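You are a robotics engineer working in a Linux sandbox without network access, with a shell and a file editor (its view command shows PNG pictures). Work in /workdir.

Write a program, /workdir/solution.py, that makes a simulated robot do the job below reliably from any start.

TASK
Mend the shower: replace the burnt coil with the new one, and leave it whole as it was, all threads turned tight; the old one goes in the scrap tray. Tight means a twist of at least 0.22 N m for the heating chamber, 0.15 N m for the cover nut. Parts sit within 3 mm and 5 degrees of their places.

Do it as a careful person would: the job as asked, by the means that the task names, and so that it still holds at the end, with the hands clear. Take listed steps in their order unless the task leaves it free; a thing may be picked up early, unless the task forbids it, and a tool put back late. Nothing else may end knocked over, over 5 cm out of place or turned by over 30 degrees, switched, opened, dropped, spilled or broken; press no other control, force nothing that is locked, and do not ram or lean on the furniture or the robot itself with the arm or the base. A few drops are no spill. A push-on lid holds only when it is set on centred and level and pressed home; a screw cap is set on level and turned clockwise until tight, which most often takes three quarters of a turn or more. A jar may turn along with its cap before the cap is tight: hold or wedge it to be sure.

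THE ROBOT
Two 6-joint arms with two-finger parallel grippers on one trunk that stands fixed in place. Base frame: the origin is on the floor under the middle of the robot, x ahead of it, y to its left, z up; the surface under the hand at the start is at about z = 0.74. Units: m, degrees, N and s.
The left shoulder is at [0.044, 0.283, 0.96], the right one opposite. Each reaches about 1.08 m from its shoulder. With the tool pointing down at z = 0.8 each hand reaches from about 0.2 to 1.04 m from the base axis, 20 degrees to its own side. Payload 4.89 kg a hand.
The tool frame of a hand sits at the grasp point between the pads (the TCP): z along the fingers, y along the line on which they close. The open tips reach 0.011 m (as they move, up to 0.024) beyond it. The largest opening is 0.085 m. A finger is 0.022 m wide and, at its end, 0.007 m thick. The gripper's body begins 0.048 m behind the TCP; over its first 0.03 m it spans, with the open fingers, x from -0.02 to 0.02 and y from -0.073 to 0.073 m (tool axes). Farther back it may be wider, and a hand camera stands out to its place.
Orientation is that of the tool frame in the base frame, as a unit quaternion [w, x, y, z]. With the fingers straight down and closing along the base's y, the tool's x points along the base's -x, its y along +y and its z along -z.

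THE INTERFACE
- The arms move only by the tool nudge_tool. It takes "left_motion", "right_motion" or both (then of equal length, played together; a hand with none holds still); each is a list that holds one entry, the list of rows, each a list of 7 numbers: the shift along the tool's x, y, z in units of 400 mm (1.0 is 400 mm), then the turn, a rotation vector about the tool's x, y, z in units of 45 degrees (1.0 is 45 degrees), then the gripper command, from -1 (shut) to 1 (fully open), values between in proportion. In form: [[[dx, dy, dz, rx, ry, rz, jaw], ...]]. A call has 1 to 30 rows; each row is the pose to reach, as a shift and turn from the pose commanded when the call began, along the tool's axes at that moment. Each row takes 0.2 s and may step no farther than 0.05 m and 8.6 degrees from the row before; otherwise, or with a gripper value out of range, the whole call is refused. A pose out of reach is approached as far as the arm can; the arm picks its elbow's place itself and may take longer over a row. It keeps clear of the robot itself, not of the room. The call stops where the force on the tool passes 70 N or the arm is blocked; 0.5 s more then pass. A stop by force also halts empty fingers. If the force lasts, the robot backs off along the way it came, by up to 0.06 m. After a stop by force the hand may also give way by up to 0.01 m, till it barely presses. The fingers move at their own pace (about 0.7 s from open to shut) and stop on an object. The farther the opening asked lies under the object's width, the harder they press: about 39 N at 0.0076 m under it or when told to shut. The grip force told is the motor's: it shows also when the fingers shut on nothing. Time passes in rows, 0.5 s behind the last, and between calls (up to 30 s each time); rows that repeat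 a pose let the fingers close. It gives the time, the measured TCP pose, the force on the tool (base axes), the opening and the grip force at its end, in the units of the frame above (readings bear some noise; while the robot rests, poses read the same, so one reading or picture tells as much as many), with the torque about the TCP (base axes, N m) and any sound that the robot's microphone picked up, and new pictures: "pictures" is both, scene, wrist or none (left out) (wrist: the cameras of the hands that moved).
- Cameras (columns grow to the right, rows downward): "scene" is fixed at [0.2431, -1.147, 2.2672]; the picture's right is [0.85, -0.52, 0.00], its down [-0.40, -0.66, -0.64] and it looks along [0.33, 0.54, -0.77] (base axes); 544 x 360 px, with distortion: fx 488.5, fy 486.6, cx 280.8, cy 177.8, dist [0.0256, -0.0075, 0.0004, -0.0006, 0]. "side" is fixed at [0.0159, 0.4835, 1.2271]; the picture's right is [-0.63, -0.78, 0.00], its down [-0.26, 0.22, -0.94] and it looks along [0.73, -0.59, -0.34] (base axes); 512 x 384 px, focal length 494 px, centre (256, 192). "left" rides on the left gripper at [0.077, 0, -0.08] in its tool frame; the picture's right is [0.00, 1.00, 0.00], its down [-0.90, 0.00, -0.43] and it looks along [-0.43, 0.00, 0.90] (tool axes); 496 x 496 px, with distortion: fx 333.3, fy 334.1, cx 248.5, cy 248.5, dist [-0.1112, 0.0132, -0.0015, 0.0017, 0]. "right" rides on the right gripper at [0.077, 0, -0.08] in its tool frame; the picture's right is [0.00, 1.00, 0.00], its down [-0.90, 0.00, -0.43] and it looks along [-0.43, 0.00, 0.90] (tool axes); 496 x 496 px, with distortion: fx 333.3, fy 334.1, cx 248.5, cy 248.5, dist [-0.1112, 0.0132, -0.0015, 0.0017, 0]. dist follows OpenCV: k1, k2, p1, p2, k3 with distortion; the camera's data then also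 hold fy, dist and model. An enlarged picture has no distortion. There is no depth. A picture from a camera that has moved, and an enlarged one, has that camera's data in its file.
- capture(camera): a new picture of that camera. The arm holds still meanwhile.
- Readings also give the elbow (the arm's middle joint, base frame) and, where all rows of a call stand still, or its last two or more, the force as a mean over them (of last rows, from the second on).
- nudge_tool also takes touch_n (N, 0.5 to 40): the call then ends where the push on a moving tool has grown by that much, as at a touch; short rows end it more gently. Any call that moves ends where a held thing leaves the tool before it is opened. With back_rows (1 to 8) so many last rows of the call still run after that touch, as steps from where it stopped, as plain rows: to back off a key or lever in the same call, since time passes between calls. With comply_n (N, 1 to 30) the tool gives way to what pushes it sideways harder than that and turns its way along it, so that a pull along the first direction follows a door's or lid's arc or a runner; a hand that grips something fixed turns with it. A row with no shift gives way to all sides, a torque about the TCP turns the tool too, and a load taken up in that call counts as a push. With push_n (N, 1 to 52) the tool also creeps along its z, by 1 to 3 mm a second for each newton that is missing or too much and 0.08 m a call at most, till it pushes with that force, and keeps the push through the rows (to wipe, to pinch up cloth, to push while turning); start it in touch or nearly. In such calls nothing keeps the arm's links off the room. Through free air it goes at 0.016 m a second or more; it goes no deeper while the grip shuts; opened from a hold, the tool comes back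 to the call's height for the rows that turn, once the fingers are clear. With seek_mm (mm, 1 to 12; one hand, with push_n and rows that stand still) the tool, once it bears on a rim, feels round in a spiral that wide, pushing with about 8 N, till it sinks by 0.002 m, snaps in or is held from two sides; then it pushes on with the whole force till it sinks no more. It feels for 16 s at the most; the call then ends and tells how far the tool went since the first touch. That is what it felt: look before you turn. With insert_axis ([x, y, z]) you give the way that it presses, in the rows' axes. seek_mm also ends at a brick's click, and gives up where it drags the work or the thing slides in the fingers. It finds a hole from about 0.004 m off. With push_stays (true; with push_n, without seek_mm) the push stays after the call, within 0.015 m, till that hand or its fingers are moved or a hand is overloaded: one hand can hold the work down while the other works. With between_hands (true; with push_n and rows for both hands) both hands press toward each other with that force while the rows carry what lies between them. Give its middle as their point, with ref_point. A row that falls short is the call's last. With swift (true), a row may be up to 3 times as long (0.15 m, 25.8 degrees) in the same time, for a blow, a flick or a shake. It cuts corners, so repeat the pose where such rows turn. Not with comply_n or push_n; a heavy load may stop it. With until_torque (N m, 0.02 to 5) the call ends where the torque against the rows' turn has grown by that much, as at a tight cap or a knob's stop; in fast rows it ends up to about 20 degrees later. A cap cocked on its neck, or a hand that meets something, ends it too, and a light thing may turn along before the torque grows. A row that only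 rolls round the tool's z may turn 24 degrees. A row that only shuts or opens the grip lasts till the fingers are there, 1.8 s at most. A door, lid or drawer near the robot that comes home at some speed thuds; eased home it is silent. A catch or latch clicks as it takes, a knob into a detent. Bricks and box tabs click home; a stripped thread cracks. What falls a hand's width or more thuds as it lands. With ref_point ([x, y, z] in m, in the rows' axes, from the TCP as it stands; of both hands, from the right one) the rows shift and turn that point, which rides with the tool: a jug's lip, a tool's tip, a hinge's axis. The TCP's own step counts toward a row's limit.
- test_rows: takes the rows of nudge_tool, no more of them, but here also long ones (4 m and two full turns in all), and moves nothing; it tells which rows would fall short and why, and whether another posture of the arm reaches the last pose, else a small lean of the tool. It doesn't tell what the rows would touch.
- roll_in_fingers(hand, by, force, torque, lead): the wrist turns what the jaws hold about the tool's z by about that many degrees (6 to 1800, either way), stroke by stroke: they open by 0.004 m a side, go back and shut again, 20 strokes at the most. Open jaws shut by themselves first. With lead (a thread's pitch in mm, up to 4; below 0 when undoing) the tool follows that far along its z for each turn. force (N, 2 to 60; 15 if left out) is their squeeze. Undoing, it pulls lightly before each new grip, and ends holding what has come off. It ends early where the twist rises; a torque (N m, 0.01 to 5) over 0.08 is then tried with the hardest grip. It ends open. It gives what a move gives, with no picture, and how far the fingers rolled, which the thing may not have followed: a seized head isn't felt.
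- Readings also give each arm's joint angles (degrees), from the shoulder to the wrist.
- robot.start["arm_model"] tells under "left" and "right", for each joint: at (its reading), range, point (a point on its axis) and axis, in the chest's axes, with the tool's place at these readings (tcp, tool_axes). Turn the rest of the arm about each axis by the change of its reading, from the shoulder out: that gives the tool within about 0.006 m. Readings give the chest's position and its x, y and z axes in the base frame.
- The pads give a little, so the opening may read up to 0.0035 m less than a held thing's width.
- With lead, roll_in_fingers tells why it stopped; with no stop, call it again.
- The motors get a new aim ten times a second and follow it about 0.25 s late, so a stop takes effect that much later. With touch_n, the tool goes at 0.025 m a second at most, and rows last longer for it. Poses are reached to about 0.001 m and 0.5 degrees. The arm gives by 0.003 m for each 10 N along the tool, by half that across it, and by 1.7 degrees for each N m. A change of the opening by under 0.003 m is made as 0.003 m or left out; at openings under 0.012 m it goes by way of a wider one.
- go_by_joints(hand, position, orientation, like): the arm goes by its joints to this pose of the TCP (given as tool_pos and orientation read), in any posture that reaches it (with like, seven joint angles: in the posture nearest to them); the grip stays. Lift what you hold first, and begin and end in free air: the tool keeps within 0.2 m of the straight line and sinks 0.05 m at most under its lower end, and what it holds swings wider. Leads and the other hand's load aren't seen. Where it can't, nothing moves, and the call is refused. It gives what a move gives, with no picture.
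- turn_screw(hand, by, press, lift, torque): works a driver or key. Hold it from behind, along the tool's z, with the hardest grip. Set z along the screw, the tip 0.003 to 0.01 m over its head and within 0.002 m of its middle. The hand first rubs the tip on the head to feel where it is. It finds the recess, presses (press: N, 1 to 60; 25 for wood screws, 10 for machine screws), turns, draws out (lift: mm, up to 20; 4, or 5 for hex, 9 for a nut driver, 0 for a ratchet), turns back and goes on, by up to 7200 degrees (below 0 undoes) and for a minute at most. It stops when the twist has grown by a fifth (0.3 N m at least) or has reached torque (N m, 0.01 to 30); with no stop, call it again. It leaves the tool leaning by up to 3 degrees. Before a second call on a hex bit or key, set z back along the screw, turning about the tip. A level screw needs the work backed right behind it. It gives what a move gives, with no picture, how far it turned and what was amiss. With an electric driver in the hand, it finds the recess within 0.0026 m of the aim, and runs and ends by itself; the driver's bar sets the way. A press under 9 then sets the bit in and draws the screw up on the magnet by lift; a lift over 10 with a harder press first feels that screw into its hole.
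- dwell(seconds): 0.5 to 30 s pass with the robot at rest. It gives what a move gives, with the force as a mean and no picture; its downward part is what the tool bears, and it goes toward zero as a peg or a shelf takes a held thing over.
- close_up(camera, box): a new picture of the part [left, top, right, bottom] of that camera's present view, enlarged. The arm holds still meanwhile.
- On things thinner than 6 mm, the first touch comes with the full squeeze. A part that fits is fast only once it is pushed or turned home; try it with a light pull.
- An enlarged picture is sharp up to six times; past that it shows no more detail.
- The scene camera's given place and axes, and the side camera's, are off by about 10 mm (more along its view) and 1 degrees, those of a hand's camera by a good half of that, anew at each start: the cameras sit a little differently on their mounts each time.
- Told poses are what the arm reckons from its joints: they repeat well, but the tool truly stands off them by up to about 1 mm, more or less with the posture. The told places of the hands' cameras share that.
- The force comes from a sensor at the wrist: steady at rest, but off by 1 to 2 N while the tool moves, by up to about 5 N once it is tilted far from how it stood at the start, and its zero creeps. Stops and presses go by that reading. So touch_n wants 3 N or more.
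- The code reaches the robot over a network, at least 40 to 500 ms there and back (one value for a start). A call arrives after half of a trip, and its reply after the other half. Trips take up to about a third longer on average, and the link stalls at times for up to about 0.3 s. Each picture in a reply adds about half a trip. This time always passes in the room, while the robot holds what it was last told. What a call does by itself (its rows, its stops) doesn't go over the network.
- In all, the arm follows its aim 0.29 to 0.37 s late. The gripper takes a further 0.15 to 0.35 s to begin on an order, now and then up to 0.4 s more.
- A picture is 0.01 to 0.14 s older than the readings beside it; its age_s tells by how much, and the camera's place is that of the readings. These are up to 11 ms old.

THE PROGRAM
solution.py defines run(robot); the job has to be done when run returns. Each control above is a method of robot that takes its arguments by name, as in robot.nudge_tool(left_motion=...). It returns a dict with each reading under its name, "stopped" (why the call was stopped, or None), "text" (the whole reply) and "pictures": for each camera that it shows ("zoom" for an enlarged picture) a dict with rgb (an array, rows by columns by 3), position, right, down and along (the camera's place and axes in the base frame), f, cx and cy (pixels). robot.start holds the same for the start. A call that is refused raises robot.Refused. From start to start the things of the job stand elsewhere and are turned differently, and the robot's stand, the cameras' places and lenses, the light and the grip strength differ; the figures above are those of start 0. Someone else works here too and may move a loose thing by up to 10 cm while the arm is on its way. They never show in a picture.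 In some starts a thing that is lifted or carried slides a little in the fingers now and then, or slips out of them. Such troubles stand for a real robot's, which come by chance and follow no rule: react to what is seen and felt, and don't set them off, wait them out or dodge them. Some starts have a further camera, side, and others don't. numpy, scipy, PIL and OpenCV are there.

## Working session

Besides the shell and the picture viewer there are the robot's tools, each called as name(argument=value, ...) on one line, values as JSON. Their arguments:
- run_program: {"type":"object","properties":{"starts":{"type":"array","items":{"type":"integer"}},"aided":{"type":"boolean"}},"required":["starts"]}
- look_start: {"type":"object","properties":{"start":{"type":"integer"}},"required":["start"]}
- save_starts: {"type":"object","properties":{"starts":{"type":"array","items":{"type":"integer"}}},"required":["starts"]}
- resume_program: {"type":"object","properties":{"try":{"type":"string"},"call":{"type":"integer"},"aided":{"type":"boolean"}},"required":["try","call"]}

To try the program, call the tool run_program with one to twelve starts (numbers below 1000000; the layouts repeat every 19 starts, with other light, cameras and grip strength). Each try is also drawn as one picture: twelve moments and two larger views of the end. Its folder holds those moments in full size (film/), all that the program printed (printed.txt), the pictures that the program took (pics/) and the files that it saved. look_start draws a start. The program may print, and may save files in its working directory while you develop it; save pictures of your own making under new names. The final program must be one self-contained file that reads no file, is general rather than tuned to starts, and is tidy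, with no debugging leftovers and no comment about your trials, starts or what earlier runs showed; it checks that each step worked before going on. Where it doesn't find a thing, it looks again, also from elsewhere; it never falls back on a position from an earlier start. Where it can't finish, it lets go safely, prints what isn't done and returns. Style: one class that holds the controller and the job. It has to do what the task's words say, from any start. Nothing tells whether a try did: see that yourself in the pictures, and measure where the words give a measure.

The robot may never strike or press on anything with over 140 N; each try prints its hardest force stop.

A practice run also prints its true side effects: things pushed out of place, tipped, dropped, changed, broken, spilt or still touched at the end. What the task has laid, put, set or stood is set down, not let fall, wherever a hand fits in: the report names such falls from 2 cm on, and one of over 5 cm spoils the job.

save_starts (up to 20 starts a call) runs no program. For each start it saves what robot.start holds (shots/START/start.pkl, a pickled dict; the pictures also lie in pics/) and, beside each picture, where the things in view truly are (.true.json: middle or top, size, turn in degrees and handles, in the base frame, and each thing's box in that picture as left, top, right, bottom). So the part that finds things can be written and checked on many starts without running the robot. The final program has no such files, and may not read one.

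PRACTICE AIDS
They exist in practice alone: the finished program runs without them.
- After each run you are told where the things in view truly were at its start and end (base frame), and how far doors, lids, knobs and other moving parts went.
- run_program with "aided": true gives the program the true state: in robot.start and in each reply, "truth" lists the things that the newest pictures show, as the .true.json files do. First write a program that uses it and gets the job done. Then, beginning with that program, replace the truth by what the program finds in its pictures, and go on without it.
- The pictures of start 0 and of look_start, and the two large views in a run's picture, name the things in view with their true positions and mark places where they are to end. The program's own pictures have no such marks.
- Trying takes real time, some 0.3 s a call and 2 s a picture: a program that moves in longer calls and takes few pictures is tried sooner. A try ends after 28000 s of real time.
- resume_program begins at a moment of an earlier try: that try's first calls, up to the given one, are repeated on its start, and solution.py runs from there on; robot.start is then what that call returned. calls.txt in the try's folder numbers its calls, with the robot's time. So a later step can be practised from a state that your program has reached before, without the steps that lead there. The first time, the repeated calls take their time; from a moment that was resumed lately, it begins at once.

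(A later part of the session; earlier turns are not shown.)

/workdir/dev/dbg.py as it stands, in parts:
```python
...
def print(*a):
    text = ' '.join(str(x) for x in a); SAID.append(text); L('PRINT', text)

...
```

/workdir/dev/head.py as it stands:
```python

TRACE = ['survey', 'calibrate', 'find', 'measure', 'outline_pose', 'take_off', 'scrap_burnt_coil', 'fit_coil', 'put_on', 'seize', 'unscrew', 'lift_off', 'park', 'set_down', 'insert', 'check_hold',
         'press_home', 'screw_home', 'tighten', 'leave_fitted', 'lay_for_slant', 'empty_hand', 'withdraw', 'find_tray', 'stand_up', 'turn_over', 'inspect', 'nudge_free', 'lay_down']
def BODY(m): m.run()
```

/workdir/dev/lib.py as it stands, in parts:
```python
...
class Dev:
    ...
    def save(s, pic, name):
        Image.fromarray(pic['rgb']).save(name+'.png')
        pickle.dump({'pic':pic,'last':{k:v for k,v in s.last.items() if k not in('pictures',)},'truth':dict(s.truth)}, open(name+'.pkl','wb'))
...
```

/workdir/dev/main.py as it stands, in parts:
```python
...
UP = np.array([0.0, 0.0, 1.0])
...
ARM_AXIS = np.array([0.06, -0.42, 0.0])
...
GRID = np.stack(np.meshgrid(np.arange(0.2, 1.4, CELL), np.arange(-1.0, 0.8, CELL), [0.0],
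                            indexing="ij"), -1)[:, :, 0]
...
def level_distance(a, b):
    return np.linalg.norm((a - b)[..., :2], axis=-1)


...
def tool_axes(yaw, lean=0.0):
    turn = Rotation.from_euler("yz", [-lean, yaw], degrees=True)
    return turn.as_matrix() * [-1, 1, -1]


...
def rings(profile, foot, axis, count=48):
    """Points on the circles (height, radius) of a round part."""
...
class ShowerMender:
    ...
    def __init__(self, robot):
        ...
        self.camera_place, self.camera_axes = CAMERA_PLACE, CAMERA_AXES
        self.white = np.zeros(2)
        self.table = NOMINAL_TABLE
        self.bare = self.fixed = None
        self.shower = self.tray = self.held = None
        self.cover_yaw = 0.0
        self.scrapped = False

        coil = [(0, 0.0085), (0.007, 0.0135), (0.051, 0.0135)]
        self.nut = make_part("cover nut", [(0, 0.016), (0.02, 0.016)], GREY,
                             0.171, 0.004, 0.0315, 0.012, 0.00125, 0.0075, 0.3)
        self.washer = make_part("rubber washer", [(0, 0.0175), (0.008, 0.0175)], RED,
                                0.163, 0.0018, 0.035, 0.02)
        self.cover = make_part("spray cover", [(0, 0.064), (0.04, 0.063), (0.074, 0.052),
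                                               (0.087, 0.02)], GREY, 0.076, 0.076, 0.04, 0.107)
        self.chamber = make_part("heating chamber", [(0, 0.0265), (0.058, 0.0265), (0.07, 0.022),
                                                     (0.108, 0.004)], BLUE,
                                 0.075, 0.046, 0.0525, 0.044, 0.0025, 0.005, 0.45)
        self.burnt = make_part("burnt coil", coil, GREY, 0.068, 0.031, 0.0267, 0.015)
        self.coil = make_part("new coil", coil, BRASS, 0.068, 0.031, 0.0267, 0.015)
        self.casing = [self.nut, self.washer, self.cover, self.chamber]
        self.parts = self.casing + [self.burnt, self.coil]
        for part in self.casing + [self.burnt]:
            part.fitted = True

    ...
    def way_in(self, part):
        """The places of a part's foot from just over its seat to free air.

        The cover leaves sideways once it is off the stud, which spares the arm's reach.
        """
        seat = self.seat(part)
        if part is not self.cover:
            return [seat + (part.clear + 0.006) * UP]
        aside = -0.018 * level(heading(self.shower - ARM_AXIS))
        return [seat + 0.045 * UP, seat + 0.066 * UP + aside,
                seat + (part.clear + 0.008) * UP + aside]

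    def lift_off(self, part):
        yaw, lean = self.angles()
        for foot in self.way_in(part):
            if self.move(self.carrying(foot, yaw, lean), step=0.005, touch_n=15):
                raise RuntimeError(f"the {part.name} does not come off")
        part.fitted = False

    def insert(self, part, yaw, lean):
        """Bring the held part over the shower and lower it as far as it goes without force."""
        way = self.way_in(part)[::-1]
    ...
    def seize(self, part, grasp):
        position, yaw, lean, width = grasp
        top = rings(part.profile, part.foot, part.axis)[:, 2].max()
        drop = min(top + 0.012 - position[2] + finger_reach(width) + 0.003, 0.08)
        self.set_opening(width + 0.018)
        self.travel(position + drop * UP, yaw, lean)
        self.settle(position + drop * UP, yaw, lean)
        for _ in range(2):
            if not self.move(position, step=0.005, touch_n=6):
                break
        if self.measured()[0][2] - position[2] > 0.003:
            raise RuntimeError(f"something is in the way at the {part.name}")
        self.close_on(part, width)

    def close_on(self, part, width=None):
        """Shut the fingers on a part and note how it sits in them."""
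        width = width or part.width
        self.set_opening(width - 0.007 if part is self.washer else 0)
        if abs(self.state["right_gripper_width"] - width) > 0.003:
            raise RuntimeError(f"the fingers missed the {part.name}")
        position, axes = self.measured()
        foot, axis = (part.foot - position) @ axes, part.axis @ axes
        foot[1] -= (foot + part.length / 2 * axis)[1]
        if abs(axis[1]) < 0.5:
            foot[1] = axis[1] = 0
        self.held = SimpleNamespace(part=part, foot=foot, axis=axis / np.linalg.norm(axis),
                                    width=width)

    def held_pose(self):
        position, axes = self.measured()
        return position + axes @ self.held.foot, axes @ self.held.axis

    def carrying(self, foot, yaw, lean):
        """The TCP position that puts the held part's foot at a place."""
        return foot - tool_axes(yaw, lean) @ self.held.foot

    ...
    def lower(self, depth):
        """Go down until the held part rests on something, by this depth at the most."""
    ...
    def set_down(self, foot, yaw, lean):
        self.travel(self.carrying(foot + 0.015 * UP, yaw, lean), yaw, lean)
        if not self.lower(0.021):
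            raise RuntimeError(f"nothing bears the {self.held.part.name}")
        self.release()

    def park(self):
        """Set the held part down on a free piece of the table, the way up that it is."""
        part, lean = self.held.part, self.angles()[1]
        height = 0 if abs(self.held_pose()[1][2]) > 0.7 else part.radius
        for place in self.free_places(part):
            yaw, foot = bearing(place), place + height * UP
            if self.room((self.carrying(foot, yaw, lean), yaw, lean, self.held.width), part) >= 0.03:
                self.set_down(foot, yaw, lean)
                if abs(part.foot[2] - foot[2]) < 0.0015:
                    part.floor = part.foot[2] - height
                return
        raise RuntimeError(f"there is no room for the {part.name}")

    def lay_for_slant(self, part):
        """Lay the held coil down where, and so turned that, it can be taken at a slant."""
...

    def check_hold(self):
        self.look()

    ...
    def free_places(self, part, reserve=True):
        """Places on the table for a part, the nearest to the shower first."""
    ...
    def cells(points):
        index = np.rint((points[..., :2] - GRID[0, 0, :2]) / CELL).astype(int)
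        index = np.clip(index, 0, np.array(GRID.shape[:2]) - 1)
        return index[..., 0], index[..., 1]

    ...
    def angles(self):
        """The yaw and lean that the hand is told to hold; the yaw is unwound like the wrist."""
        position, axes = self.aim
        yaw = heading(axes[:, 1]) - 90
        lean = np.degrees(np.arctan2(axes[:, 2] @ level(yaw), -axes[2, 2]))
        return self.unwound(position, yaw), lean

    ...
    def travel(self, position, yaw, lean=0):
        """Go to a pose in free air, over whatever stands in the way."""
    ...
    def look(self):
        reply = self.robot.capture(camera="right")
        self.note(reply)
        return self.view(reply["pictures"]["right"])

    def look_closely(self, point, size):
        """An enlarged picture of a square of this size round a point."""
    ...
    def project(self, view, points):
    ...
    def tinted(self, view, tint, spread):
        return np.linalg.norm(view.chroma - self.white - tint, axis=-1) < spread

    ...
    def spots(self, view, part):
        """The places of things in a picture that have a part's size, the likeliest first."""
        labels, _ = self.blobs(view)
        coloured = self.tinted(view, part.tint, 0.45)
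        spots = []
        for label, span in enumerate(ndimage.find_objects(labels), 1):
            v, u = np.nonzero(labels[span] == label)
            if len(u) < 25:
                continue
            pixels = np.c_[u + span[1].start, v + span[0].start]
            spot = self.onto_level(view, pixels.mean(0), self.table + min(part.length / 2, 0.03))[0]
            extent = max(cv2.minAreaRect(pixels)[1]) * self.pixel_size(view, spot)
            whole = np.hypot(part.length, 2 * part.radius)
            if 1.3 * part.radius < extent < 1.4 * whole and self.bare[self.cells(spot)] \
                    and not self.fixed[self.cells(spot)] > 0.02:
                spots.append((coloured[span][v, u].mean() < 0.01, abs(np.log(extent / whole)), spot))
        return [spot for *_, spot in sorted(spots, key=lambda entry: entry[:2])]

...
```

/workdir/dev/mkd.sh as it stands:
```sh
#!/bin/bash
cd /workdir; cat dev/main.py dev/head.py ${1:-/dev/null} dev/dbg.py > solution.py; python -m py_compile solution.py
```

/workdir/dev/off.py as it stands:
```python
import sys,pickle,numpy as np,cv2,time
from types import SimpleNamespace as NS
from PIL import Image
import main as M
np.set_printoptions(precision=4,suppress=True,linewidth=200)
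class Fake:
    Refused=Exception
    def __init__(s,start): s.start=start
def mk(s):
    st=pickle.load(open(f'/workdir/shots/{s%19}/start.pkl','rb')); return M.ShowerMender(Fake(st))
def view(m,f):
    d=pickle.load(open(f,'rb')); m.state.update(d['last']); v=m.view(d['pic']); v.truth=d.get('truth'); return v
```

```bash
cd /workdir; for s in 0 2 5; do echo == $s; awk '/^> insert\(new coil/,/^! /' runs/017_start$s/log.txt | sed 's/stopped in row \([0-9]*\) (right hand): the/r\1/' | cut -c1-210; done
```

```text
== 0
> insert(new coil, 14.54, 45)
  #166 t=337.1 nudge18  p=[745.2, -103.7, 873.1] F=[0.0, 0.0, 0.9] Tz=-0.08 w=26.9 g=38.8 j6=0.1 inhand=[0.2, -0.9, 0.1] tilt=0 
  #167 t=338.1 go_by  p=[745.1, -103.7, 873.2] F=[-0.2, -0.1, 1.1] Tz=-0.08 w=26.5 g=39.6 j6=0.0 inhand=[0.0, 0.0, 0.4] tilt=0 
> check_hold()
  #168 t=None captu {}
< check_hold -> None  
  #169 t=340.6 nudge9 {'touch_n': 4} p=[745.9, -103.4, 857.5] F=[1.8, 0.9, -0.1] Tz=-0.18 w=26.5 g=38.5 j6=0.1 inhand=[0.2, -0.1, -0.7] tilt=0 STOP r8 force on the tool changed by as much as was asked; the comm
  #170 t=342.1 nudge4 {'touch_n': 4} p=[746.0, -103.4, 854.5] F=[0.6, 0.1, 2.8] Tz=-0.09 w=26.5 g=38.7 j6=0.1 inhand=[0.2, -0.0, -0.7] tilt=0 STOP r4 force on the tool changed by as much as was asked; the comma
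  #171 t=343.4 nudge3 {'touch_n': 4} p=[745.8, -103.5, 854.5] F=[0.8, 0.5, 2.5] Tz=-0.1 w=26.5 g=38.2 j6=0.0 inhand=[0.2, -0.0, -0.6] tilt=1 STOP r3 force on the tool changed by as much as was asked; the comman
  #172 t=349.0 nudge3 {'push_n': 6, 'seek_mm': 5} p=[746.4, -102.5, 854.6] F=[0.9, -0.8, 2.8] Tz=-0.09 w=26.5 g=38.9 j6=-0.9 inhand=[-0.2, -0.1, -0.2] tilt=1 STOP stopped in row 3 (right hand): it sank and bear
  #173 t=350.2 nudge3 {'touch_n': 4} p=[746.3, -102.6, 854.6] F=[1.4, -0.2, 2.6] Tz=-0.06 w=26.5 g=38.7 j6=-0.9 inhand=[-0.3, 0.0, -0.1] tilt=1 STOP r3 force on the tool changed by as much as was asked; the com
  #174 t=367.7 nudge3 {'push_n': 6, 'seek_mm': 5} p=[746.3, -103.2, 854.1] F=[-3.4, 1.8, 7.4] Tz=-0.05 w=26.5 g=38.4 j6=-0.9 inhand=[-0.1, -0.1, -0.6] tilt=1  the right tool went since the first touch: [0.0, -0
  #175 t=368.9 nudge3 {'touch_n': 4} p=[746.2, -103.2, 854.2] F=[-1.2, 1.4, 2.2] Tz=-0.07 w=26.5 g=38.5 j6=-0.9 inhand=[0.1, -0.2, -0.5] tilt=1 STOP r3 force on the tool changed by as much as was asked; the com
! insert: the new coil does not go into its place
== 2
> insert(new coil, 5.746, 45)
  #167 t=327.9 nudge17  p=[895.9, -201.3, 873.1] F=[0.0, -0.5, 1.7] Tz=0.02 w=26.5 g=43.8 j6=-0.3 inhand=[-6.4, -0.2, 8.0] tilt=14 
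  #168 t=328.8 go_by  p=[895.9, -201.2, 872.9] F=[-0.2, -0.5, 1.6] Tz=0.01 w=26.5 g=43.8 j6=-0.3 inhand=[-6.6, -0.2, 7.9] tilt=14 
> check_hold()
  #169 t=None captu {}
< check_hold -> None  
  #170 t=330.3 nudge9 {'touch_n': 4} p=[895.7, -201.3, 867.7] F=[0.3, -1.3, 1.9] Tz=0.09 w=26.5 g=43.4 j6=-0.3 inhand=[-6.2, -0.2, 8.6] tilt=14 STOP r4 force on the tool changed by as much as was asked; the com
  #171 t=331.5 nudge7 {'touch_n': 4} p=[895.4, -201.3, 867.6] F=[-0.1, -1.3, 1.6] Tz=0.07 w=26.5 g=44.1 j6=-0.3 inhand=[-5.7, -0.1, 8.0] tilt=14 STOP r3 force on the tool changed by as much as was asked; the co
  #172 t=339.1 nudge3 {'push_n': 6, 'seek_mm': 5} p=[895.3, -199.8, 861.8] F=[-0.2, -1.5, 2.6] Tz=0.1 w=26.5 g=43.4 j6=0.9 inhand=[-4.6, -0.1, 6.1] tilt=5 STOP stopped in row 3 (right hand): it sank and bears a
  #173 t=340.3 nudge5 {'touch_n': 4} p=[895.1, -199.8, 861.8] F=[0.2, -1.2, 1.9] Tz=0.08 w=26.5 g=43.4 j6=0.9 inhand=[-4.8, -0.1, 6.2] tilt=5 STOP r3 force on the tool changed by as much as was asked; the comma
  #174 t=349.9 nudge3 {'push_n': 6, 'seek_mm': 5} p=[889.2, -200.7, 855.7] F=[-0.1, -0.8, 2.3] Tz=0.03 w=26.5 g=44.4 j6=1.4 inhand=[-3.8, -0.9, 5.3] tilt=1 STOP stopped in row 3 (right hand): it sank and bears 
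  #175 t=351.1 nudge3 {'touch_n': 4} p=[889.1, -200.7, 855.7] F=[0.4, -0.9, 2.6] Tz=0.05 w=26.5 g=43.8 j6=1.4 inhand=[-3.9, -0.9, 5.4] tilt=1 STOP r3 force on the tool changed by as much as was asked; the comma
! insert: the new coil does not go into its place
== 5
> insert(new coil, 12.83, 45)
  #166 t=342.7 nudge19  p=[847.3, -103.0, 874.7] F=[1.6, -1.7, -2.4] Tz=0.18 w=26.5 g=39.7 j6=0.0 inhand=[2.0, 0.1, 0.9] tilt=1 
  #167 t=343.7 go_by  p=[847.4, -103.0, 874.5] F=[1.2, -1.5, -1.6] Tz=0.14 w=26.5 g=39.2 j6=-0.1 inhand=[2.0, 0.2, 0.6] tilt=1 
> check_hold()
  #168 t=None captu {}
< check_hold -> None  
  #169 t=346.1 nudge9 {'touch_n': 4} p=[846.9, -103.1, 859.5] F=[0.7, -2.3, -1.5] Tz=0.15 w=26.5 g=39.9 j6=-0.1 inhand=[1.6, 0.1, 1.0] tilt=1 STOP r8 force on the tool changed by as much as was asked; the comma
  #170 t=347.6 nudge4 {'touch_n': 4} p=[846.8, -103.3, 856.2] F=[0.8, -2.0, -0.1] Tz=0.15 w=26.5 g=39.4 j6=-0.1 inhand=[1.3, 0.4, 0.9] tilt=1 STOP r4 force on the tool changed by as much as was asked; the comma
  #171 t=348.9 nudge3 {'touch_n': 4} p=[846.7, -103.3, 856.2] F=[1.1, -2.0, 0.0] Tz=0.17 w=26.5 g=39.8 j6=-0.1 inhand=[1.3, 0.3, 0.9] tilt=1 STOP r3 force on the tool changed by as much as was asked; the comman
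  #172 t=357.7 nudge3 {'push_n': 6, 'seek_mm': 5} p=[846.5, -103.3, 856.2] F=[1.9, -2.3, -0.4] Tz=0.19 w=26.5 g=39.8 j6=1.1 inhand=[1.2, 0.4, 1.1] tilt=1 STOP stopped in row 3 (right hand): it sank and bears ag
  #173 t=359.0 nudge3 {'touch_n': 4} p=[846.4, -103.3, 856.2] F=[1.5, -2.2, -0.5] Tz=0.2 w=26.5 g=40.1 j6=1.1 inhand=[1.2, 0.3, 1.1] tilt=1 STOP r3 force on the tool changed by as much as was asked; the command
  #174 t=376.4 nudge3 {'push_n': 6, 'seek_mm': 5} p=[846.1, -103.6, 855.7] F=[1.5, -6.7, 5.6] Tz=0.11 w=26.5 g=39.7 j6=1.4 inhand=[0.9, 0.3, 1.0] tilt=1  the right tool went since the first touch: [-0.0001, -0.
  #175 t=377.7 nudge3 {'touch_n': 4} p=[846.3, -103.7, 856.0] F=[0.3, -4.5, 0.6] Tz=0.14 w=26.5 g=39.6 j6=1.5 inhand=[1.1, 0.3, 1.1] tilt=2 STOP r3 force on the tool changed by as much as was asked; the command
! insert: the new coil does not go into its place
```

```bash
cd /workdir; cat > dev/lg.sh <<'E'
#!/bin/bash
# usage: lg.sh dir 'from-regex' 'to-regex'
awk "/$2/,/$3/" /workdir/runs/$1/log.txt | sed "s/stopped in row \([0-9]*\) (right hand): /r\1 /; s/the force on the tool changed by as much as was asked.*/touch/; s/'touch_n'/tn/; s/nudge/n/" | cut -c1-${4:-190}
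E
chmod +x dev/lg.sh; dev/lg.sh 017_start2 '^> fit_coil' '^> check_hold'; dev/lg.sh 017_start3 '^> tighten' '^< tighten'; grep -A1 "until_torque.*STOP" runs/017_start3/log.txt | cut -c1-330; for s in 0 2 5; do grep -o "inhand=.*tilt=[0-9]*" runs/017_start$s/log.txt | python -c "
import sys,re
for l in sys.stdin:
    v=[float(x) for x in re.findall(r'-?[0-9.]+',l)]
    if max(map(abs,v[:3]))>1.9: print($s,l.strip())"; done
```

```text
> fit_coil()
> find(new coil)
> measure(new coil, [0.8219, -0.2212, 0.7521])
  #147 t=291.0 n1  p=[854.6, 119.4, 791.2] F=[0.1, -0.4, 0.6] Tz=0.03 w=85.3 g=0.0 j6=0.0 
  #148 t=294.3 n13  p=[812.2, -222.3, 833.5] F=[0.3, 0.2, -0.2] Tz=0.03 w=85.3 g=0.1 j6=-0.1 
  #149 t=None close {'box': [141, 163, 335, 357]}
> outline_pose(view, new coil)
< outline_pose -> ([0.8178, -0.2459, 0.7521], [0.1678, 0.9858, 0.0])  0.41578438739179047
< measure -> True err=[1.0, 1.3, -0.9] truth=[0.821, -0.222, 0.753] yaw=-100.0 tilt=90 fresh=True 
> seize(new coil, ([0.8143, -0.2194, 0.7657], -9.662, 30, 0.051))
  #150 t=296.1 n1  p=[812.2, -222.2, 833.7] F=[0.5, 0.0, -0.1] Tz=0.01 w=69.4 g=0.1 j6=-0.1 
  #151 t=298.2 n7  p=[815.0, -219.4, 801.0] F=[-0.3, -0.8, 1.3] Tz=0.04 w=69.4 g=0.1 j6=15.0 
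  #152 t=299.1 go_by  p=[815.0, -219.4, 801.1] F=[-0.2, -0.8, 1.1] Tz=0.03 w=69.4 g=0.1 j6=15.0 
  #153 t=301.4 n8 {tn: 6} p=[814.5, -219.3, 765.6] F=[0.0, -0.8, 1.2] Tz=0.04 w=69.4 g=0.0 j6=15.0 
  #154 t=303.4 n1  p=[814.5, -219.3, 765.6] F=[0.0, -0.7, 1.2] Tz=0.03 w=50.7 g=43.1 j6=15.0 
> lay_for_slant(new coil)
> set_down([0.72, -0.18, 0.7521], -21.02, 30)
  #155 t=306.2 n10  p=[721.7, -153.6, 780.3] F=[-0.1, -1.2, 0.7] Tz=0.04 w=50.7 g=43.4 j6=34.0 inhand=[0.2, -0.1, -1.5] tilt=90 
  #156 t=308.4 n8 {tn: 4} p=[722.0, -153.2, 765.9] F=[0.0, -0.8, 1.6] Tz=0.05 w=50.7 g=43.0 j6=34.0 inhand=[-0.6, -0.2, -1.5] tilt=90 STOP r8 touch
  #157 t=309.5 n3 {tn: 4} p=[722.0, -153.2, 765.9] F=[-0.1, -0.7, 2.2] Tz=0.04 w=50.7 g=43.3 j6=34.0 inhand=[-0.6, -0.2, -1.5] tilt=90 STOP r3 touch
  #158 t=311.0 n1  p=[722.0, -153.2, 765.9] F=[-0.2, -0.9, 1.5] Tz=0.03 w=66.6 g=0.1 j6=34.5 
> find(new coil)
> measure(new coil, [0.7292, -0.1559, 0.7524])
  #159 t=312.3 n1  p=[722.0, -153.2, 765.9] F=[0.0, -0.8, 1.6] Tz=0.02 w=85.3 g=0.1 j6=34.5 
  #160 t=314.4 n7  p=[719.2, -158.0, 832.7] F=[0.3, -0.2, -0.4] Tz=0.0 w=85.3 g=0.1 j6=0.2 
  #161 t=None close {'box': [142, 164, 337, 359]}
> outline_pose(view, new coil)
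< outline_pose -> ([0.7215, -0.18, 0.7521], [0.3637, 0.9315, 0.0])  0.1785023785102182
< measure -> True err=[0.8, 0.8, -1.9] truth=[0.73, -0.157, 0.754] yaw=-21.0 tilt=90 fresh=True 
> seize(new coil, ([0.7379, -0.1379, 0.7662], 68.67, -45, 0.0267))
  #162 t=316.1 n1  p=[719.3, -157.9, 832.7] F=[0.3, 0.1, -0.2] Tz=0.0 w=45.2 g=0.1 j6=0.3 
  #163 t=318.8 n10  p=[737.9, -137.7, 803.9] F=[-1.2, -1.1, 1.3] Tz=0.06 w=45.2 g=0.1 j6=-37.0 
  #164 t=319.6 go_by  p=[738.0, -137.8, 804.2] F=[-0.5, -1.3, 1.6] Tz=0.01 w=45.2 g=0.1 j6=-36.9 
  #165 t=321.9 n8 {tn: 6} p=[737.9, -137.7, 766.0] F=[-0.6, -0.9, 1.8] Tz=0.03 w=45.2 g=0.0 j6=-36.9 
  #166 t=323.8 n1  p=[737.9, -137.6, 766.1] F=[-0.6, -0.9, 2.0] Tz=0.06 w=26.5 g=43.6 j6=-36.9 
> insert(new coil, 5.746, 45)
  #167 t=327.9 n17  p=[895.9, -201.3, 873.1] F=[0.0, -0.5, 1.7] Tz=0.02 w=26.5 g=43.8 j6=-0.3 inhand=[-6.4, -0.2, 8.0] tilt=14 
  #168 t=328.8 go_by  p=[895.9, -201.2, 872.9] F=[-0.2, -0.5, 1.6] Tz=0.01 w=26.5 g=43.8 j6=-0.3 inhand=[-6.6, -0.2, 7.9] tilt=14 
> check_hold()
> fit_coil()
> find(new coil)
> measure(new coil, [0.7602, -0.1999, 0.7666])
  #180 t=359.2 n1  p=[746.0, -201.6, 786.4] F=[-0.1, -1.2, 1.4] Tz=0.09 w=85.3 g=0.1 j6=0.0 
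  #181 t=361.3 n7  p=[751.3, -201.5, 833.7] F=[0.2, -0.8, -0.6] Tz=-0.01 w=85.3 g=0.1 j6=0.0 
  #182 t=None close {'box': [134, 168, 343, 376]}
> outline_pose(view, new coil)
< outline_pose -> None  None
< measure -> False err=[-6.8, 0.1, 1.6] truth=[0.767, -0.2, 0.765] yaw=-162.0 tilt=0 fresh=True 
  #183 t=363.4 n6  p=[700.7, -207.1, 988.6] F=[0.6, -0.1, -0.4] Tz=-0.01 w=85.3 g=0.0 j6=0.1 
  #184 t=None captu {}
> measure(new coil, [0.7712, -0.1995, 0.7641])
  #185 t=365.4 n6  p=[761.8, -200.5, 833.2] F=[-0.2, 0.1, -0.4] Tz=0.02 w=85.3 g=0.0 j6=0.0 
  #186 t=None close {'box': [134, 168, 341, 374]}
> outline_pose(view, new coil)
< outline_pose -> None  None
< measure -> False  
  #187 t=368.6 n12  p=[660.5, -200.1, 1169.6] F=[0.5, 0.0, -0.4] Tz=-0.01 w=85.3 g=0.0 j6=0.3 
  #188 t=None captu {}
  #189 t=371.2 n9  p=[660.1, -450.0, 1170.8] F=[0.0, -0.1, 0.0] Tz=-0.02 w=85.3 g=0.0 j6=0.0 
  #190 t=None captu {}
  #191 t=374.7 n13  p=[500.7, -99.3, 1169.3] F=[0.3, -0.6, -0.1] Tz=0.01 w=85.3 g=0.1 j6=0.3 
  #192 t=None captu {}
> measure(new coil, [0.9988, -0.4297, 0.7641])
  #193 t=379.3 n21  p=[917.3, -381.7, 1050.1] F=[0.0, -0.1, 0.0] Tz=-0.02 w=85.3 g=0.1 j6=-1.9 
  #194 go_by_joints REFUSED it found no way there; nothing moved
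  #195 t=None close {'box': [164, 188, 253, 277]}
> outline_pose(view, new coil)
< outline_pose -> None  None
< measure -> False  
  #196 t=384.2 n20  p=[600.5, 80.5, 1170.6] F=[0.2, -0.5, -0.2] Tz=0.0 w=85.3 g=0.1 j6=0.3 
  #197 t=None captu {}
  #198 t=389.9 n24  p=[719.8, -599.5, 1150.8] F=[0.0, -0.1, -0.2] Tz=0.0 w=85.3 g=0.1 j6=-0.2 
  #199 t=None captu {}
  #200 t=392.3 n8  p=[499.8, -600.1, 1170.7] F=[0.4, 0.0, -0.6] Tz=0.0 w=85.3 g=0.0 j6=0.0 
  #201 t=None captu {}
  #202 t=399.0 n29  p=[500.0, 250.6, 1120.6] F=[0.0, -1.2, -0.4] Tz=0.0 w=85.3 g=0.0 j6=0.3 
  #203 t=None captu {}
! find: the new coil was not found
! fit_coil: the new coil was not found
PRINT Trying again: the new coil was not found.
> empty_hand()
> fit_coil()
> find(new coil)
  #204 t=404.8 n24  p=[660.0, -449.7, 1170.1] F=[0.4, 0.1, -0.6] Tz=0.01 w=85.3 g=0.1 j6=0.0 
  #205 t=None captu {}
> measure(new coil, [0.7739, -0.1903, 0.7641])
  #206 t=408.8 n15  p=[763.9, -190.9, 834.0] F=[-0.1, 0.0, -0.3] Tz=-0.02 w=85.3 g=0.1 j6=0.2 
  #207 t=None close {'box': [134, 169, 339, 374]}
> outline_pose(view, new coil)
< outline_pose -> None  None
< measure -> False  
  #208 t=412.0 n12  p=[659.9, -199.9, 1170.1] F=[0.4, 0.1, -0.4] Tz=0.0 w=85.3 g=0.1 j6=0.1 
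  #209 t=None captu {}
  #210 t=414.9 n10  p=[600.1, 80.9, 1170.4] F=[0.4, -0.8, -0.6] Tz=0.0 w=85.3 g=0.0 j6=-0.2 
  #211 t=None captu {}
  #212 t=417.1 n7  p=[500.3, -99.9, 1170.2] F=[0.6, 0.3, -0.2] Tz=0.02 w=85.3 g=0.0 j6=-0.2 
  #213 t=None captu {}
> measure(new coil, [0.9977, -0.4251, 0.7641])
  #214 t=421.9 n21  p=[916.5, -377.3, 1051.1] F=[0.1, -0.6, 0.0] Tz=0.0 w=85.3 g=0.0 j6=-1.9 
  #215 go_by_joints REFUSED it found no way there; nothing moved
  #216 t=None close {'box': [165, 187, 254, 276]}
> outline_pose(view, new coil)
< outline_pose -> None  None
< measure -> False  
  #217 t=426.2 n17  p=[500.8, -600.6, 1171.3] F=[0.9, 0.2, -0.5] Tz=0.01 w=85.3 g=0.2 j6=0.1 
  #218 t=None captu {}
  #219 t=428.7 n8  p=[720.1, -599.9, 1150.4] F=[0.1, -0.2, -0.1] Tz=0.0 w=85.3 g=0.1 j6=0.0 
  #220 t=None captu {}
  #221 t=435.6 n30  p=[500.1, 249.7, 1121.8] F=[-0.4, -0.6, -0.3] Tz=0.01 w=85.3 g=0.0 j6=-0.1 
  #222 t=None captu {}
! find: the new coil was not found
! fit_coil: the new coil was not found
PRINT Trying again: the new coil was not found.
> empty_hand()
> fit_coil()
> find(new coil)
  #223 t=441.3 n24  p=[660.7, -450.6, 1170.6] F=[0.2, -0.2, -0.2] Tz=-0.03 w=85.3 g=0.2 j6=-0.2 
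  #224 t=None captu {}
> measure(new coil, [0.7677, -0.1962, 0.7641])
  #225 t=445.1 n15  p=[757.6, -196.5, 834.8] F=[-0.1, -0.7, -0.1] Tz=0.02 w=85.3 g=0.1 j6=0.2 
  #226 t=None close {'box': [134, 169, 338, 373]}
> outline_pose(view, new coil)
< outline_pose -> None  None
< measure -> False  
  #227 t=448.4 n12  p=[660.6, -200.7, 1171.7] F=[0.6, -0.4, -0.4] Tz=0.0 w=85.3 g=0.0 j6=0.0 
  #228 t=None captu {}
  #229 t=451.2 n10  p=[600.8, 79.9, 1171.6] F=[0.7, -0.7, -0.4] Tz=0.0 w=85.3 g=0.1 j6=0.3 
  #230 t=None captu {}
  #231 t=453.4 n7  p=[500.9, -100.7, 1171.3] F=[0.6, -0.3, -0.6] Tz=0.01 w=85.3 g=0.0 j6=-0.2 
  #232 t=None captu {}
> measure(new coil, [0.9953, -0.4247, 0.7641])
  #233 t=458.0 n20  p=[915.6, -378.1, 1050.7] F=[0.2, -0.2, -0.1] Tz=0.0 w=85.3 g=0.0 j6=-1.9 
  #234 go_by_joints REFUSED it found no way there; nothing moved
  #235 t=None close {'box': [166, 187, 255, 276]}
> outline_pose(view, new coil)
< outline_pose -> None  None
< measure -> False  
  #236 t=462.4 n17  p=[500.0, -600.0, 1169.4] F=[0.4, 0.0, 0.2] Tz=0.01 w=85.3 g=0.0 j6=0.1 
  #237 t=None captu {}
  #238 t=465.7 n8  p=[719.9, -599.7, 1150.1] F=[0.4, -0.9, -0.5] Tz=-0.03 w=85.3 g=0.1 j6=-0.2 
  #239 t=None captu {}
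  #240 t=473.4 n30  p=[500.8, 249.7, 1124.2] F=[-0.3, -0.6, -0.2] Tz=0.0 w=85.3 g=0.1 j6=-0.2 
  #241 t=475.1 go_by  p=[500.0, 250.3, 1119.7] F=[-0.1, -0.3, -0.1] Tz=0.0 w=85.3 g=0.0 j6=-0.1 
  #242 t=None captu {}
! find: the new coil was not found
! fit_coil: the new coil was not found
PRINT Trying again: the new coil was not found.
> empty_hand()
> fit_coil()
> find(new coil)
  #243 t=480.8 n24  p=[659.4, -450.1, 1170.2] F=[0.0, -0.1, -0.2] Tz=0.01 w=85.3 g=0.0 j6=-0.3 
  #244 t=None captu {}
> measure(new coil, [0.7683, -0.1966, 0.7641])
  #245 t=484.8 n15  p=[758.2, -197.7, 833.6] F=[0.5, -0.3, -0.8] Tz=0.02 w=85.3 g=0.0 j6=-0.1 
  #246 t=None close {'box': [134, 169, 340, 375]}
> outline_pose(view, new coil)
< outline_pose -> None  None
< measure -> False  
  #247 t=488.0 n12  p=[659.5, -200.2, 1169.3] F=[0.4, 0.0, -0.7] Tz=-0.01 w=85.3 g=0.1 j6=0.0 
  #248 t=None captu {}
  #249 t=491.7 n10  p=[599.9, 79.7, 1169.8] F=[0.5, -0.3, -0.3] Tz=-0.02 w=85.3 g=0.1 j6=0.1 
  #250 t=None captu {}
  #251 t=494.1 n7  p=[500.2, -100.6, 1170.7] F=[0.4, -0.4, -0.6] Tz=-0.01 w=85.3 g=0.1 j6=0.0 
  #252 t=None captu {}
> measure(new coil, [0.9995, -0.4302, 0.7641])
  #253 t=499.6 n21  p=[916.9, -382.0, 1050.7] F=[0.3, -0.1, -0.5] Tz=0.01 w=85.3 g=0.0 j6=-1.9 
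  #254 go_by_joints REFUSED it found no way there; nothing moved
  #255 t=None close {'box': [164, 189, 253, 278]}
> outline_pose(view, new coil)
< outline_pose -> None  None
< measure -> False  
  #256 t=503.9 n17  p=[500.8, -600.5, 1169.1] F=[0.8, -0.3, -0.6] Tz=-0.01 w=85.3 g=0.1 j6=-0.3 
  #257 t=None captu {}
  #258 t=506.3 n8  p=[720.8, -599.8, 1149.9] F=[-0.1, -0.5, -0.3] Tz=0.02 w=85.3 g=0.1 j6=0.0 
  #259 t=None captu {}
> measure(new coil, [0.8518, -0.2724, 0.7641])
  #260 t=510.4 n16  p=[842.4, -273.2, 844.1] F=[-0.1, -0.5, -0.1] Tz=0.0 w=85.3 g=0.0 j6=-0.2 
  #261 t=None close {'box': [142, 163, 338, 359]}
> outline_pose(view, new coil)
< outline_pose -> None  None
< measure -> False  
  #262 t=515.8 n23  p=[498.8, 249.3, 1118.1] F=[0.5, -0.8, -0.4] Tz=-0.01 w=85.3 g=0.1 j6=0.0 
  #263 t=516.7 go_by  p=[500.0, 249.9, 1120.1] F=[0.4, -0.2, -0.7] Tz=-0.01 w=85.3 g=0.1 j6=0.0 
  #264 t=None captu {}
! find: the new coil was not found
! fit_coil: the new coil was not found
PRINT Stopped: the new coil was not found. Not done: fit the new coil, fit the heating chamber, fit the spray cover, fit the rubber washer, fit the cover nut.
> withdraw()
> empty_hand()
  #265 t=522.0 n22  p=[499.3, -400.0, 1149.8] F=[0.4, 0.3, -0.7] Tz=-0.01 w=85.3 g=0.1 j6=-15.1 
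> tighten(heating chamber)
  #190 t=451.0 n1  p=[860.2, -200.5, 881.3] F=[-0.3, -0.5, -0.2] Tz=0.3 w=52.9 g=39.0 j6=-87.7 inhand=[-0.9, 0.1, 0.3] tilt=0 
  #191 t=452.3 n1  p=[860.2, -200.5, 881.3] F=[-0.7, -1.0, -0.3] Tz=0.37 w=52.9 g=38.8 j6=-82.6 inhand=[-0.9, 0.2, 0.3] tilt=0 
  #192 t=453.6 n1  p=[860.2, -200.5, 881.3] F=[-0.7, -1.3, -0.5] Tz=0.39 w=52.9 g=38.6 j6=-77.8 inhand=[-0.9, 0.3, 0.3] tilt=0 
  #193 t=454.9 n1  p=[860.2, -200.3, 881.2] F=[0.1, -0.2, -0.1] Tz=0.77 w=52.9 g=38.8 j6=-73.3 inhand=[-0.7, 0.3, 0.2] tilt=0 
  #194 t=456.2 n1  p=[860.3, -200.4, 881.2] F=[-0.8, 0.4, -0.1] Tz=0.44 w=52.9 g=38.4 j6=-68.0 inhand=[-0.7, 0.4, 0.2] tilt=0 
  #195 t=457.5 n1  p=[860.3, -200.2, 881.3] F=[0.1, -0.4, 0.3] Tz=0.8 w=52.1 g=36.7 j6=-63.7 inhand=[-0.5, 0.4, 0.3] tilt=0 
< tighten -> True err=[-0.1, -1.0, 0.4] truth=[0.86, -0.2, 0.869] yaw=148.0 tilt=0 fresh=True 
> tighten(cover nut)
  #280 t=654.8 n1  p=[860.2, -200.7, 938.8] F=[-0.1, -0.5, -0.1] Tz=0.17 w=31.6 g=39.0 j6=81.8 inhand=[0.6, -0.0, 0.7] tilt=0 
  #281 t=656.0 n1  p=[860.2, -200.6, 938.8] F=[-0.4, -0.2, -0.3] Tz=0.25 w=31.6 g=38.3 j6=86.4 inhand=[0.5, -0.1, 0.7] tilt=0 
  #282 t=657.3 n1  p=[860.2, -200.6, 938.8] F=[-0.4, -0.6, -0.3] Tz=0.32 w=31.6 g=38.6 j6=91.2 inhand=[0.5, -0.1, 0.7] tilt=0 
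  #283 t=658.6 n1  p=[860.3, -200.6, 938.8] F=[-1.0, -0.3, -0.2] Tz=0.27 w=31.6 g=38.9 j6=96.6 inhand=[0.5, -0.3, 0.7] tilt=0 
  #284 t=659.9 n1  p=[860.3, -200.6, 938.8] F=[-0.8, -0.9, -0.4] Tz=0.37 w=31.6 g=38.3 j6=101.4 inhand=[0.5, -0.4, 0.7] tilt=0 
< tighten -> True err=[0.2, -0.6, 0.7] truth=[0.86, -0.2, 0.921] yaw=-21.0 tilt=0 fresh=True 
  #189 t=449.7 nudge18 {'until_torque': 0.15} p=[860.1, -200.5, 881.4] F=[-0.6, -0.4, 0.1] Tz=-0.25 w=52.9 g=38.7 j6=-91.2 inhand=[-0.9, 0.0, 0.4] tilt=0 STOP stopped in row 6 (right hand): the torque grew by the amount asked; the commanded pose is now the measured one
> tighten(heating chamber)
--
  #279 t=653.5 nudge18 {'until_torque': 0.09999999999999999} p=[860.2, -200.7, 938.8] F=[-0.5, 0.2, 0.4] Tz=-0.12 w=31.6 g=38.4 j6=77.2 inhand=[0.6, 0.0, 0.7] tilt=0 STOP stopped in row 16 (right hand): the torque grew by the amount asked; the commanded pose is now the measured on
> tighten(cover nut)
0 inhand=[0.6, 0.2, -2.0] tilt=0
0 inhand=[0.4, 0.1, -2.0] tilt=0
0 inhand=[-0.7, 0.1, -2.3] tilt=0
0 inhand=[-0.7, -0.0, -2.1] tilt=0
0 inhand=[-1.4, -0.1, -2.0] tilt=0
2 inhand=[-6.4, -0.2, 8.0] tilt=14
2 inhand=[-6.6, -0.2, 7.9] tilt=14
2 inhand=[-6.2, -0.2, 8.6] tilt=14
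2 inhand=[-5.7, -0.1, 8.0] tilt=14
2 inhand=[-4.6, -0.1, 6.1] tilt=5
2 inhand=[-4.8, -0.1, 6.2] tilt=5
2 inhand=[-3.8, -0.9, 5.3] tilt=1
2 inhand=[-3.9, -0.9, 5.4] tilt=1
2 inhand=[-4.0, 0.0, 5.9] tilt=1
2 inhand=[-4.2, -0.9, 5.2] tilt=1
2 inhand=[-4.3, -0.9, 5.2] tilt=1
5 inhand=[2.0, 0.1, 0.9] tilt=1
5 inhand=[2.0, 0.2, 0.6] tilt=1
5 inhand=[2.0, -0.4, 0.6] tilt=0
```

```bash
cd /workdir; cat >> dev/off.py <<'E'
import glob,os
def load(f):
    d=pickle.load(open(f,'rb')); s=int(f.split('start')[1].split('/')[0]); m=mk(s)
    m.state.update(d['last']); m.camera_place,m.camera_axes,m.white,m.table,m.shower=d['cal']
    for p in m.parts: p.floor=m.table
    if d['held']:
        n,foot,axis,w=d['held'][:4]; part=[p for p in m.parts if p.name==n][0]
        m.held=NS(part=part,foot=foot,axis=axis,width=w)
    v=m.view(d['pic']); v.truth=d['truth']; v.tag=d['tag']; v.fresh=d['fresh']
    return m,v
def pics(pattern,tag):
    for f in sorted(glob.glob('/workdir/runs/'+pattern+'/p*.pkl')):
        if tag in pickle.load(open(f,'rb'))['tag']: yield f
def sheet(ims,cols,out='/workdir/dev/v.png',size=None):
    if size: ims=[cv2.resize(i,(size,int(size*i.shape[0]/i.shape[1])),interpolation=cv2.INTER_AREA) for i in ims]
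    h=max(i.shape[0] for i in ims); w=max(i.shape[1] for i in ims)
    S=np.zeros((h*((len(ims)+cols-1)//cols),w*cols,3),np.uint8)
    for k,i in enumerate(ims): S[k//cols*h:k//cols*h+i.shape[0],k%cols*w:k%cols*w+i.shape[1]]=i
    Image.fromarray(S).save(out)
def draw(m,v,im,part,foot,axis,col=(255,255,0)):
    for u in m.project(v,M.rings(part.profile,foot,axis,36)): cv2.circle(im,(int(round(u[0])),int(round(u[1]))),1,col,-1)
E
cat > dev/t4.py <<'E'
from off import *
ims=[]
for f in pics('017_start*','check_hold'):
    m,v=load(f); im=v.picture['rgb'].copy(); draw(m,v,im,m.held.part,*m.held_pose()); ims.append(im[130:,60:-60])
sheet(ims,4)
E
python dev/t4.py
```

```text
(no output)
```

View /workdir/dev/v.png

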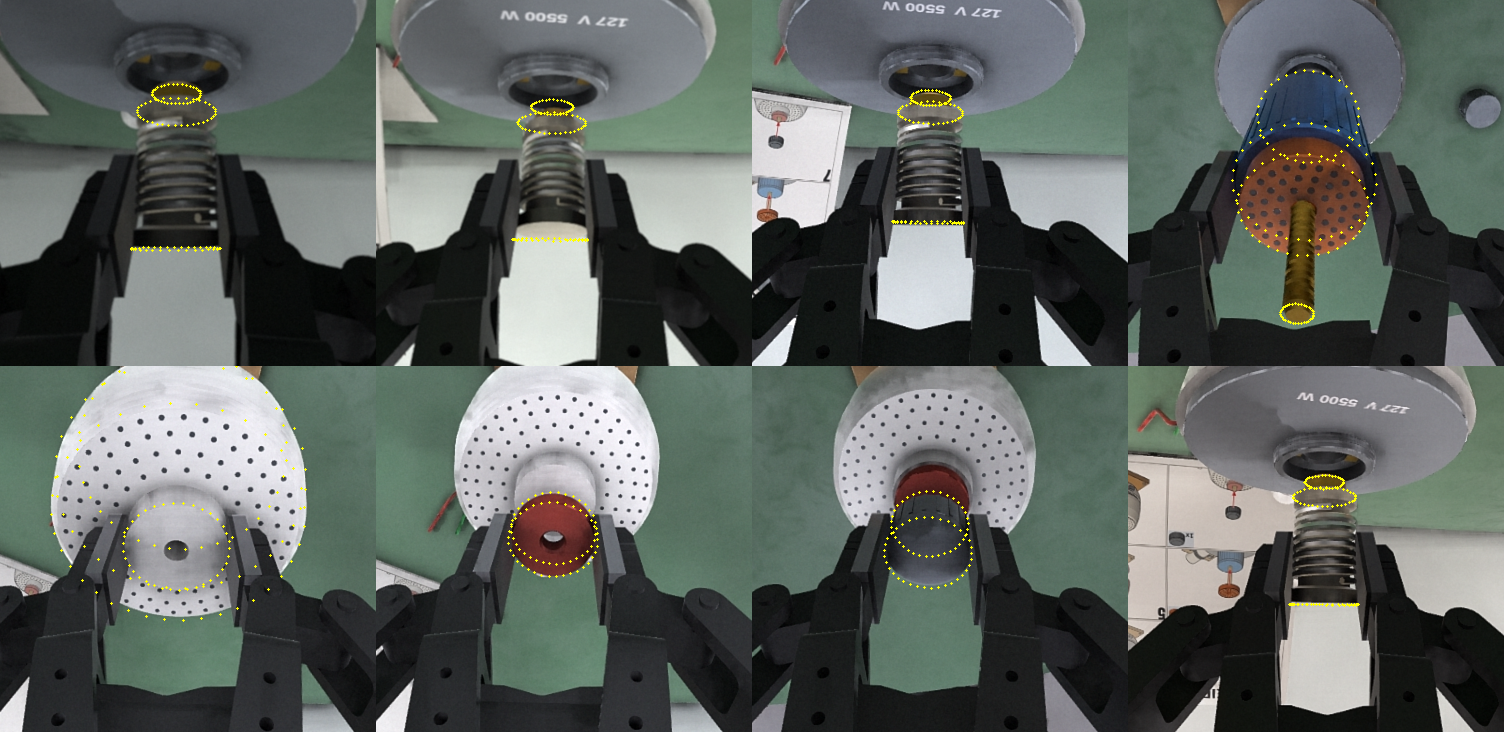

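```bash
cd /workdir; python - <<'E'
p='dev/main.py'; s=open(p).read()
def rep(a,b,n=1):
    global s
    assert s.count(a)>=1,a
    s=s.replace(a,b) if n==0 else s.replace(a,b,n)
rep("coil = [(0, 0.0085), (0.007, 0.0135), (0.051, 0.0135)]","coil = [(0, 0.0085), (0.0069, 0.0085), (0.007, 0.0135), (0.051, 0.0135)]")
rep("(0.074, 0.052),\n                                               (0.087, 0.02)]","(0.074, 0.052),\n                                               (0.0741, 0.02), (0.087, 0.02)]")
rep("(0.07, 0.022),\n                                                     (0.108, 0.004)]","(0.07, 0.022),\n                                                     (0.0701, 0.004), (0.108, 0.004)]")
rep('BRASS, 0.068, 0.031, 0.0267, 0.015)','BRASS, 0.068, 0.031, 0.0267, 0.015, rest=0.0022)')
rep('''        self.close_on(part, width)

    def close_on''','''        self.close_on(part, width)
        self.held.lean = lean
        self.held.sight = self.look_at_held()

    def look_at_held(self):
        part, (foot, axis) = self.held.part, self.held_pose()
        return self.look_closely(foot + 0.6 * part.length * axis, 0.03 + min(part.length + 2 * part.radius, 0.13))

    def close_on''')
rep('''        self.held = SimpleNamespace(part=part, foot=foot, axis=axis / np.linalg.norm(axis),
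                                    width=width)''','''        self.held = SimpleNamespace(part=part, foot=foot, axis=axis / np.linalg.norm(axis),
                                    width=width, lean=0, sight=None)''')
rep("    def check_hold(self):\n        self.look()","    def check_hold(self):\n        self.look_at_held()")
rep('''        part, lean = self.held.part, self.angles()[1]
        height = 0 if abs(self.held_pose()[1][2]) > 0.7 else part.radius
''','''        part, lean = self.held.part, self.held.lean
        if part is self.coil:
            return self.lay_for_slant(part)
        height = 0 if abs(tool_axes(0, lean)[2] @ self.held.axis) > 0.7 else part.radius
''')
rep('''        yaw, lean = self.angles()
        axis = self.held_pose()[1]
        for place in self.free_places(part, reserve=False):''','''        yaw, lean = 0, self.held.lean
        axis = tool_axes(yaw, lean) @ self.held.axis
        for place in self.free_places(part, reserve=False):''')
rep('''        self.travel(self.carrying(foot + 0.015 * UP, yaw, lean), yaw, lean)
        if not self.lower(0.021):''','''        self.travel(self.carrying(foot + 0.025 * UP, yaw, lean), yaw, lean)
        self.check_hold()
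        if not self.lower(0.031):''')
rep("        part.fitted = False\n\n    def insert","        part.fitted = False\n        self.check_hold()\n\n    def insert")
rep("return [seat + (part.clear + 0.006) * UP]","return [seat + (part.clear + 0.018) * UP]")
rep('''            if 1.3 * part.radius < extent < 1.4 * whole and self.bare[self.cells(spot)] \\
                    and not self.fixed[self.cells(spot)] > 0.02:''','''            if 1.3 * part.radius < extent < 1.4 * whole and open_table[self.cells(spot)]:''')
rep('''        coloured = self.tinted(view, part.tint, 0.45)
        spots = []''','''        coloured = self.tinted(view, part.tint, 0.45)
        open_table = ndimage.binary_erosion(self.bare & (self.fixed < 0.05), iterations=3)
        open_table &= level_distance(GRID, ARM_AXIS) < 1.0
        spots = []''')
open(p,'w').write(s)
E
cat > dev/sm.py <<'E'
import sys,re,glob,numpy as np
for d in sorted(glob.glob(f'/workdir/runs/{sys.argv[1]}_start*'),key=lambda d:int(d.split('start')[1])):
    out=[];step='';prev=None;last=''
    for l in open(d+'/log.txt'):
        if re.match(r'> (take_off|put_on|scrap|fit_coil)',l): step=l[2:].strip()
        if l.startswith('> '): fn=l[2:].split('(')[0]
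        if l.startswith('> seize'): prev=None
        m=re.search(r'#(\d+) .*inhand=\[(.*)\] tilt=(\d+)',l)
        if m:
            v=np.array(eval(m[2]))
            if np.linalg.norm(v-(prev if prev is not None else 0))>3: out.append(f'   #{m[1]} {step}/{fn} inhand {v.tolist()} tilt {m[3]}')
            prev=v
        if l.startswith('PRINT') and 'mended' not in l:
            if l!=last: out.append('   '+step+' '+l[6:110].strip())
            last=l
        if 'seek_mm' in l: out.append('   seek '+step+' '+l.split()[0])
        if 'REFUSED' in l or 'thud' in l or 'crack' in l or 'Traceback' in l: out.append('   '+step+' '+l.split()[0]+' '+l.strip()[-60:])
    txt=open(d+'/log.txt').read()
    print(d.split('/')[-1],'OK' if 'mended' in txt else 'FAIL'); 
    if out: print('\n'.join(out[:int(sys.argv[2]) if len(sys.argv)>2 else 10]))
E
python dev/sm.py 017 4; grep -h "lift_off(spray" -A3 runs/017_start2/log.txt | cut -c1-110; dev/mkd.sh
```

```text
017_start0 FAIL
   seek fit_coil() #172
   seek fit_coil() #174
   fit_coil() Trying again: the new coil does not go into its place.
   fit_coil() Trying again: the new coil was not found.
017_start2 FAIL
   #167 fit_coil()/insert inhand [-6.4, -0.2, 8.0] tilt 14
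   seek fit_coil() #172
   seek fit_coil() #174
   fit_coil() Trying again: the new coil does not go into its place.
017_start3 OK
   put_on(spray cover) Trying again: the fingers missed the spray cover.
017_start5 FAIL
   seek fit_coil() #172
   seek fit_coil() #174
   fit_coil() Trying again: the new coil does not go into its place.
   fit_coil() #193 93 go_by_joints REFUSED it found no way there; nothing moved
> lift_off(spray cover)
  #94 t=182.7 nudge10 {'touch_n': 15} p=[909.4, -198.9, 958.0] F=[0.0, -0.4, -1.2] Tz=0.01 w=39.4 g=43.5 j6=0.
  #95 t=185.4 nudge6 {'touch_n': 15} p=[891.8, -203.9, 979.4] F=[0.3, 0.1, -0.8] Tz=0.01 w=39.4 g=43.4 j6=0.0 
  #96 t=188.1 nudge10 {'touch_n': 15} p=[892.3, -204.2, 1028.2] F=[-0.1, -0.1, -1.5] Tz=-0.01 w=39.4 g=43.0 j6
```

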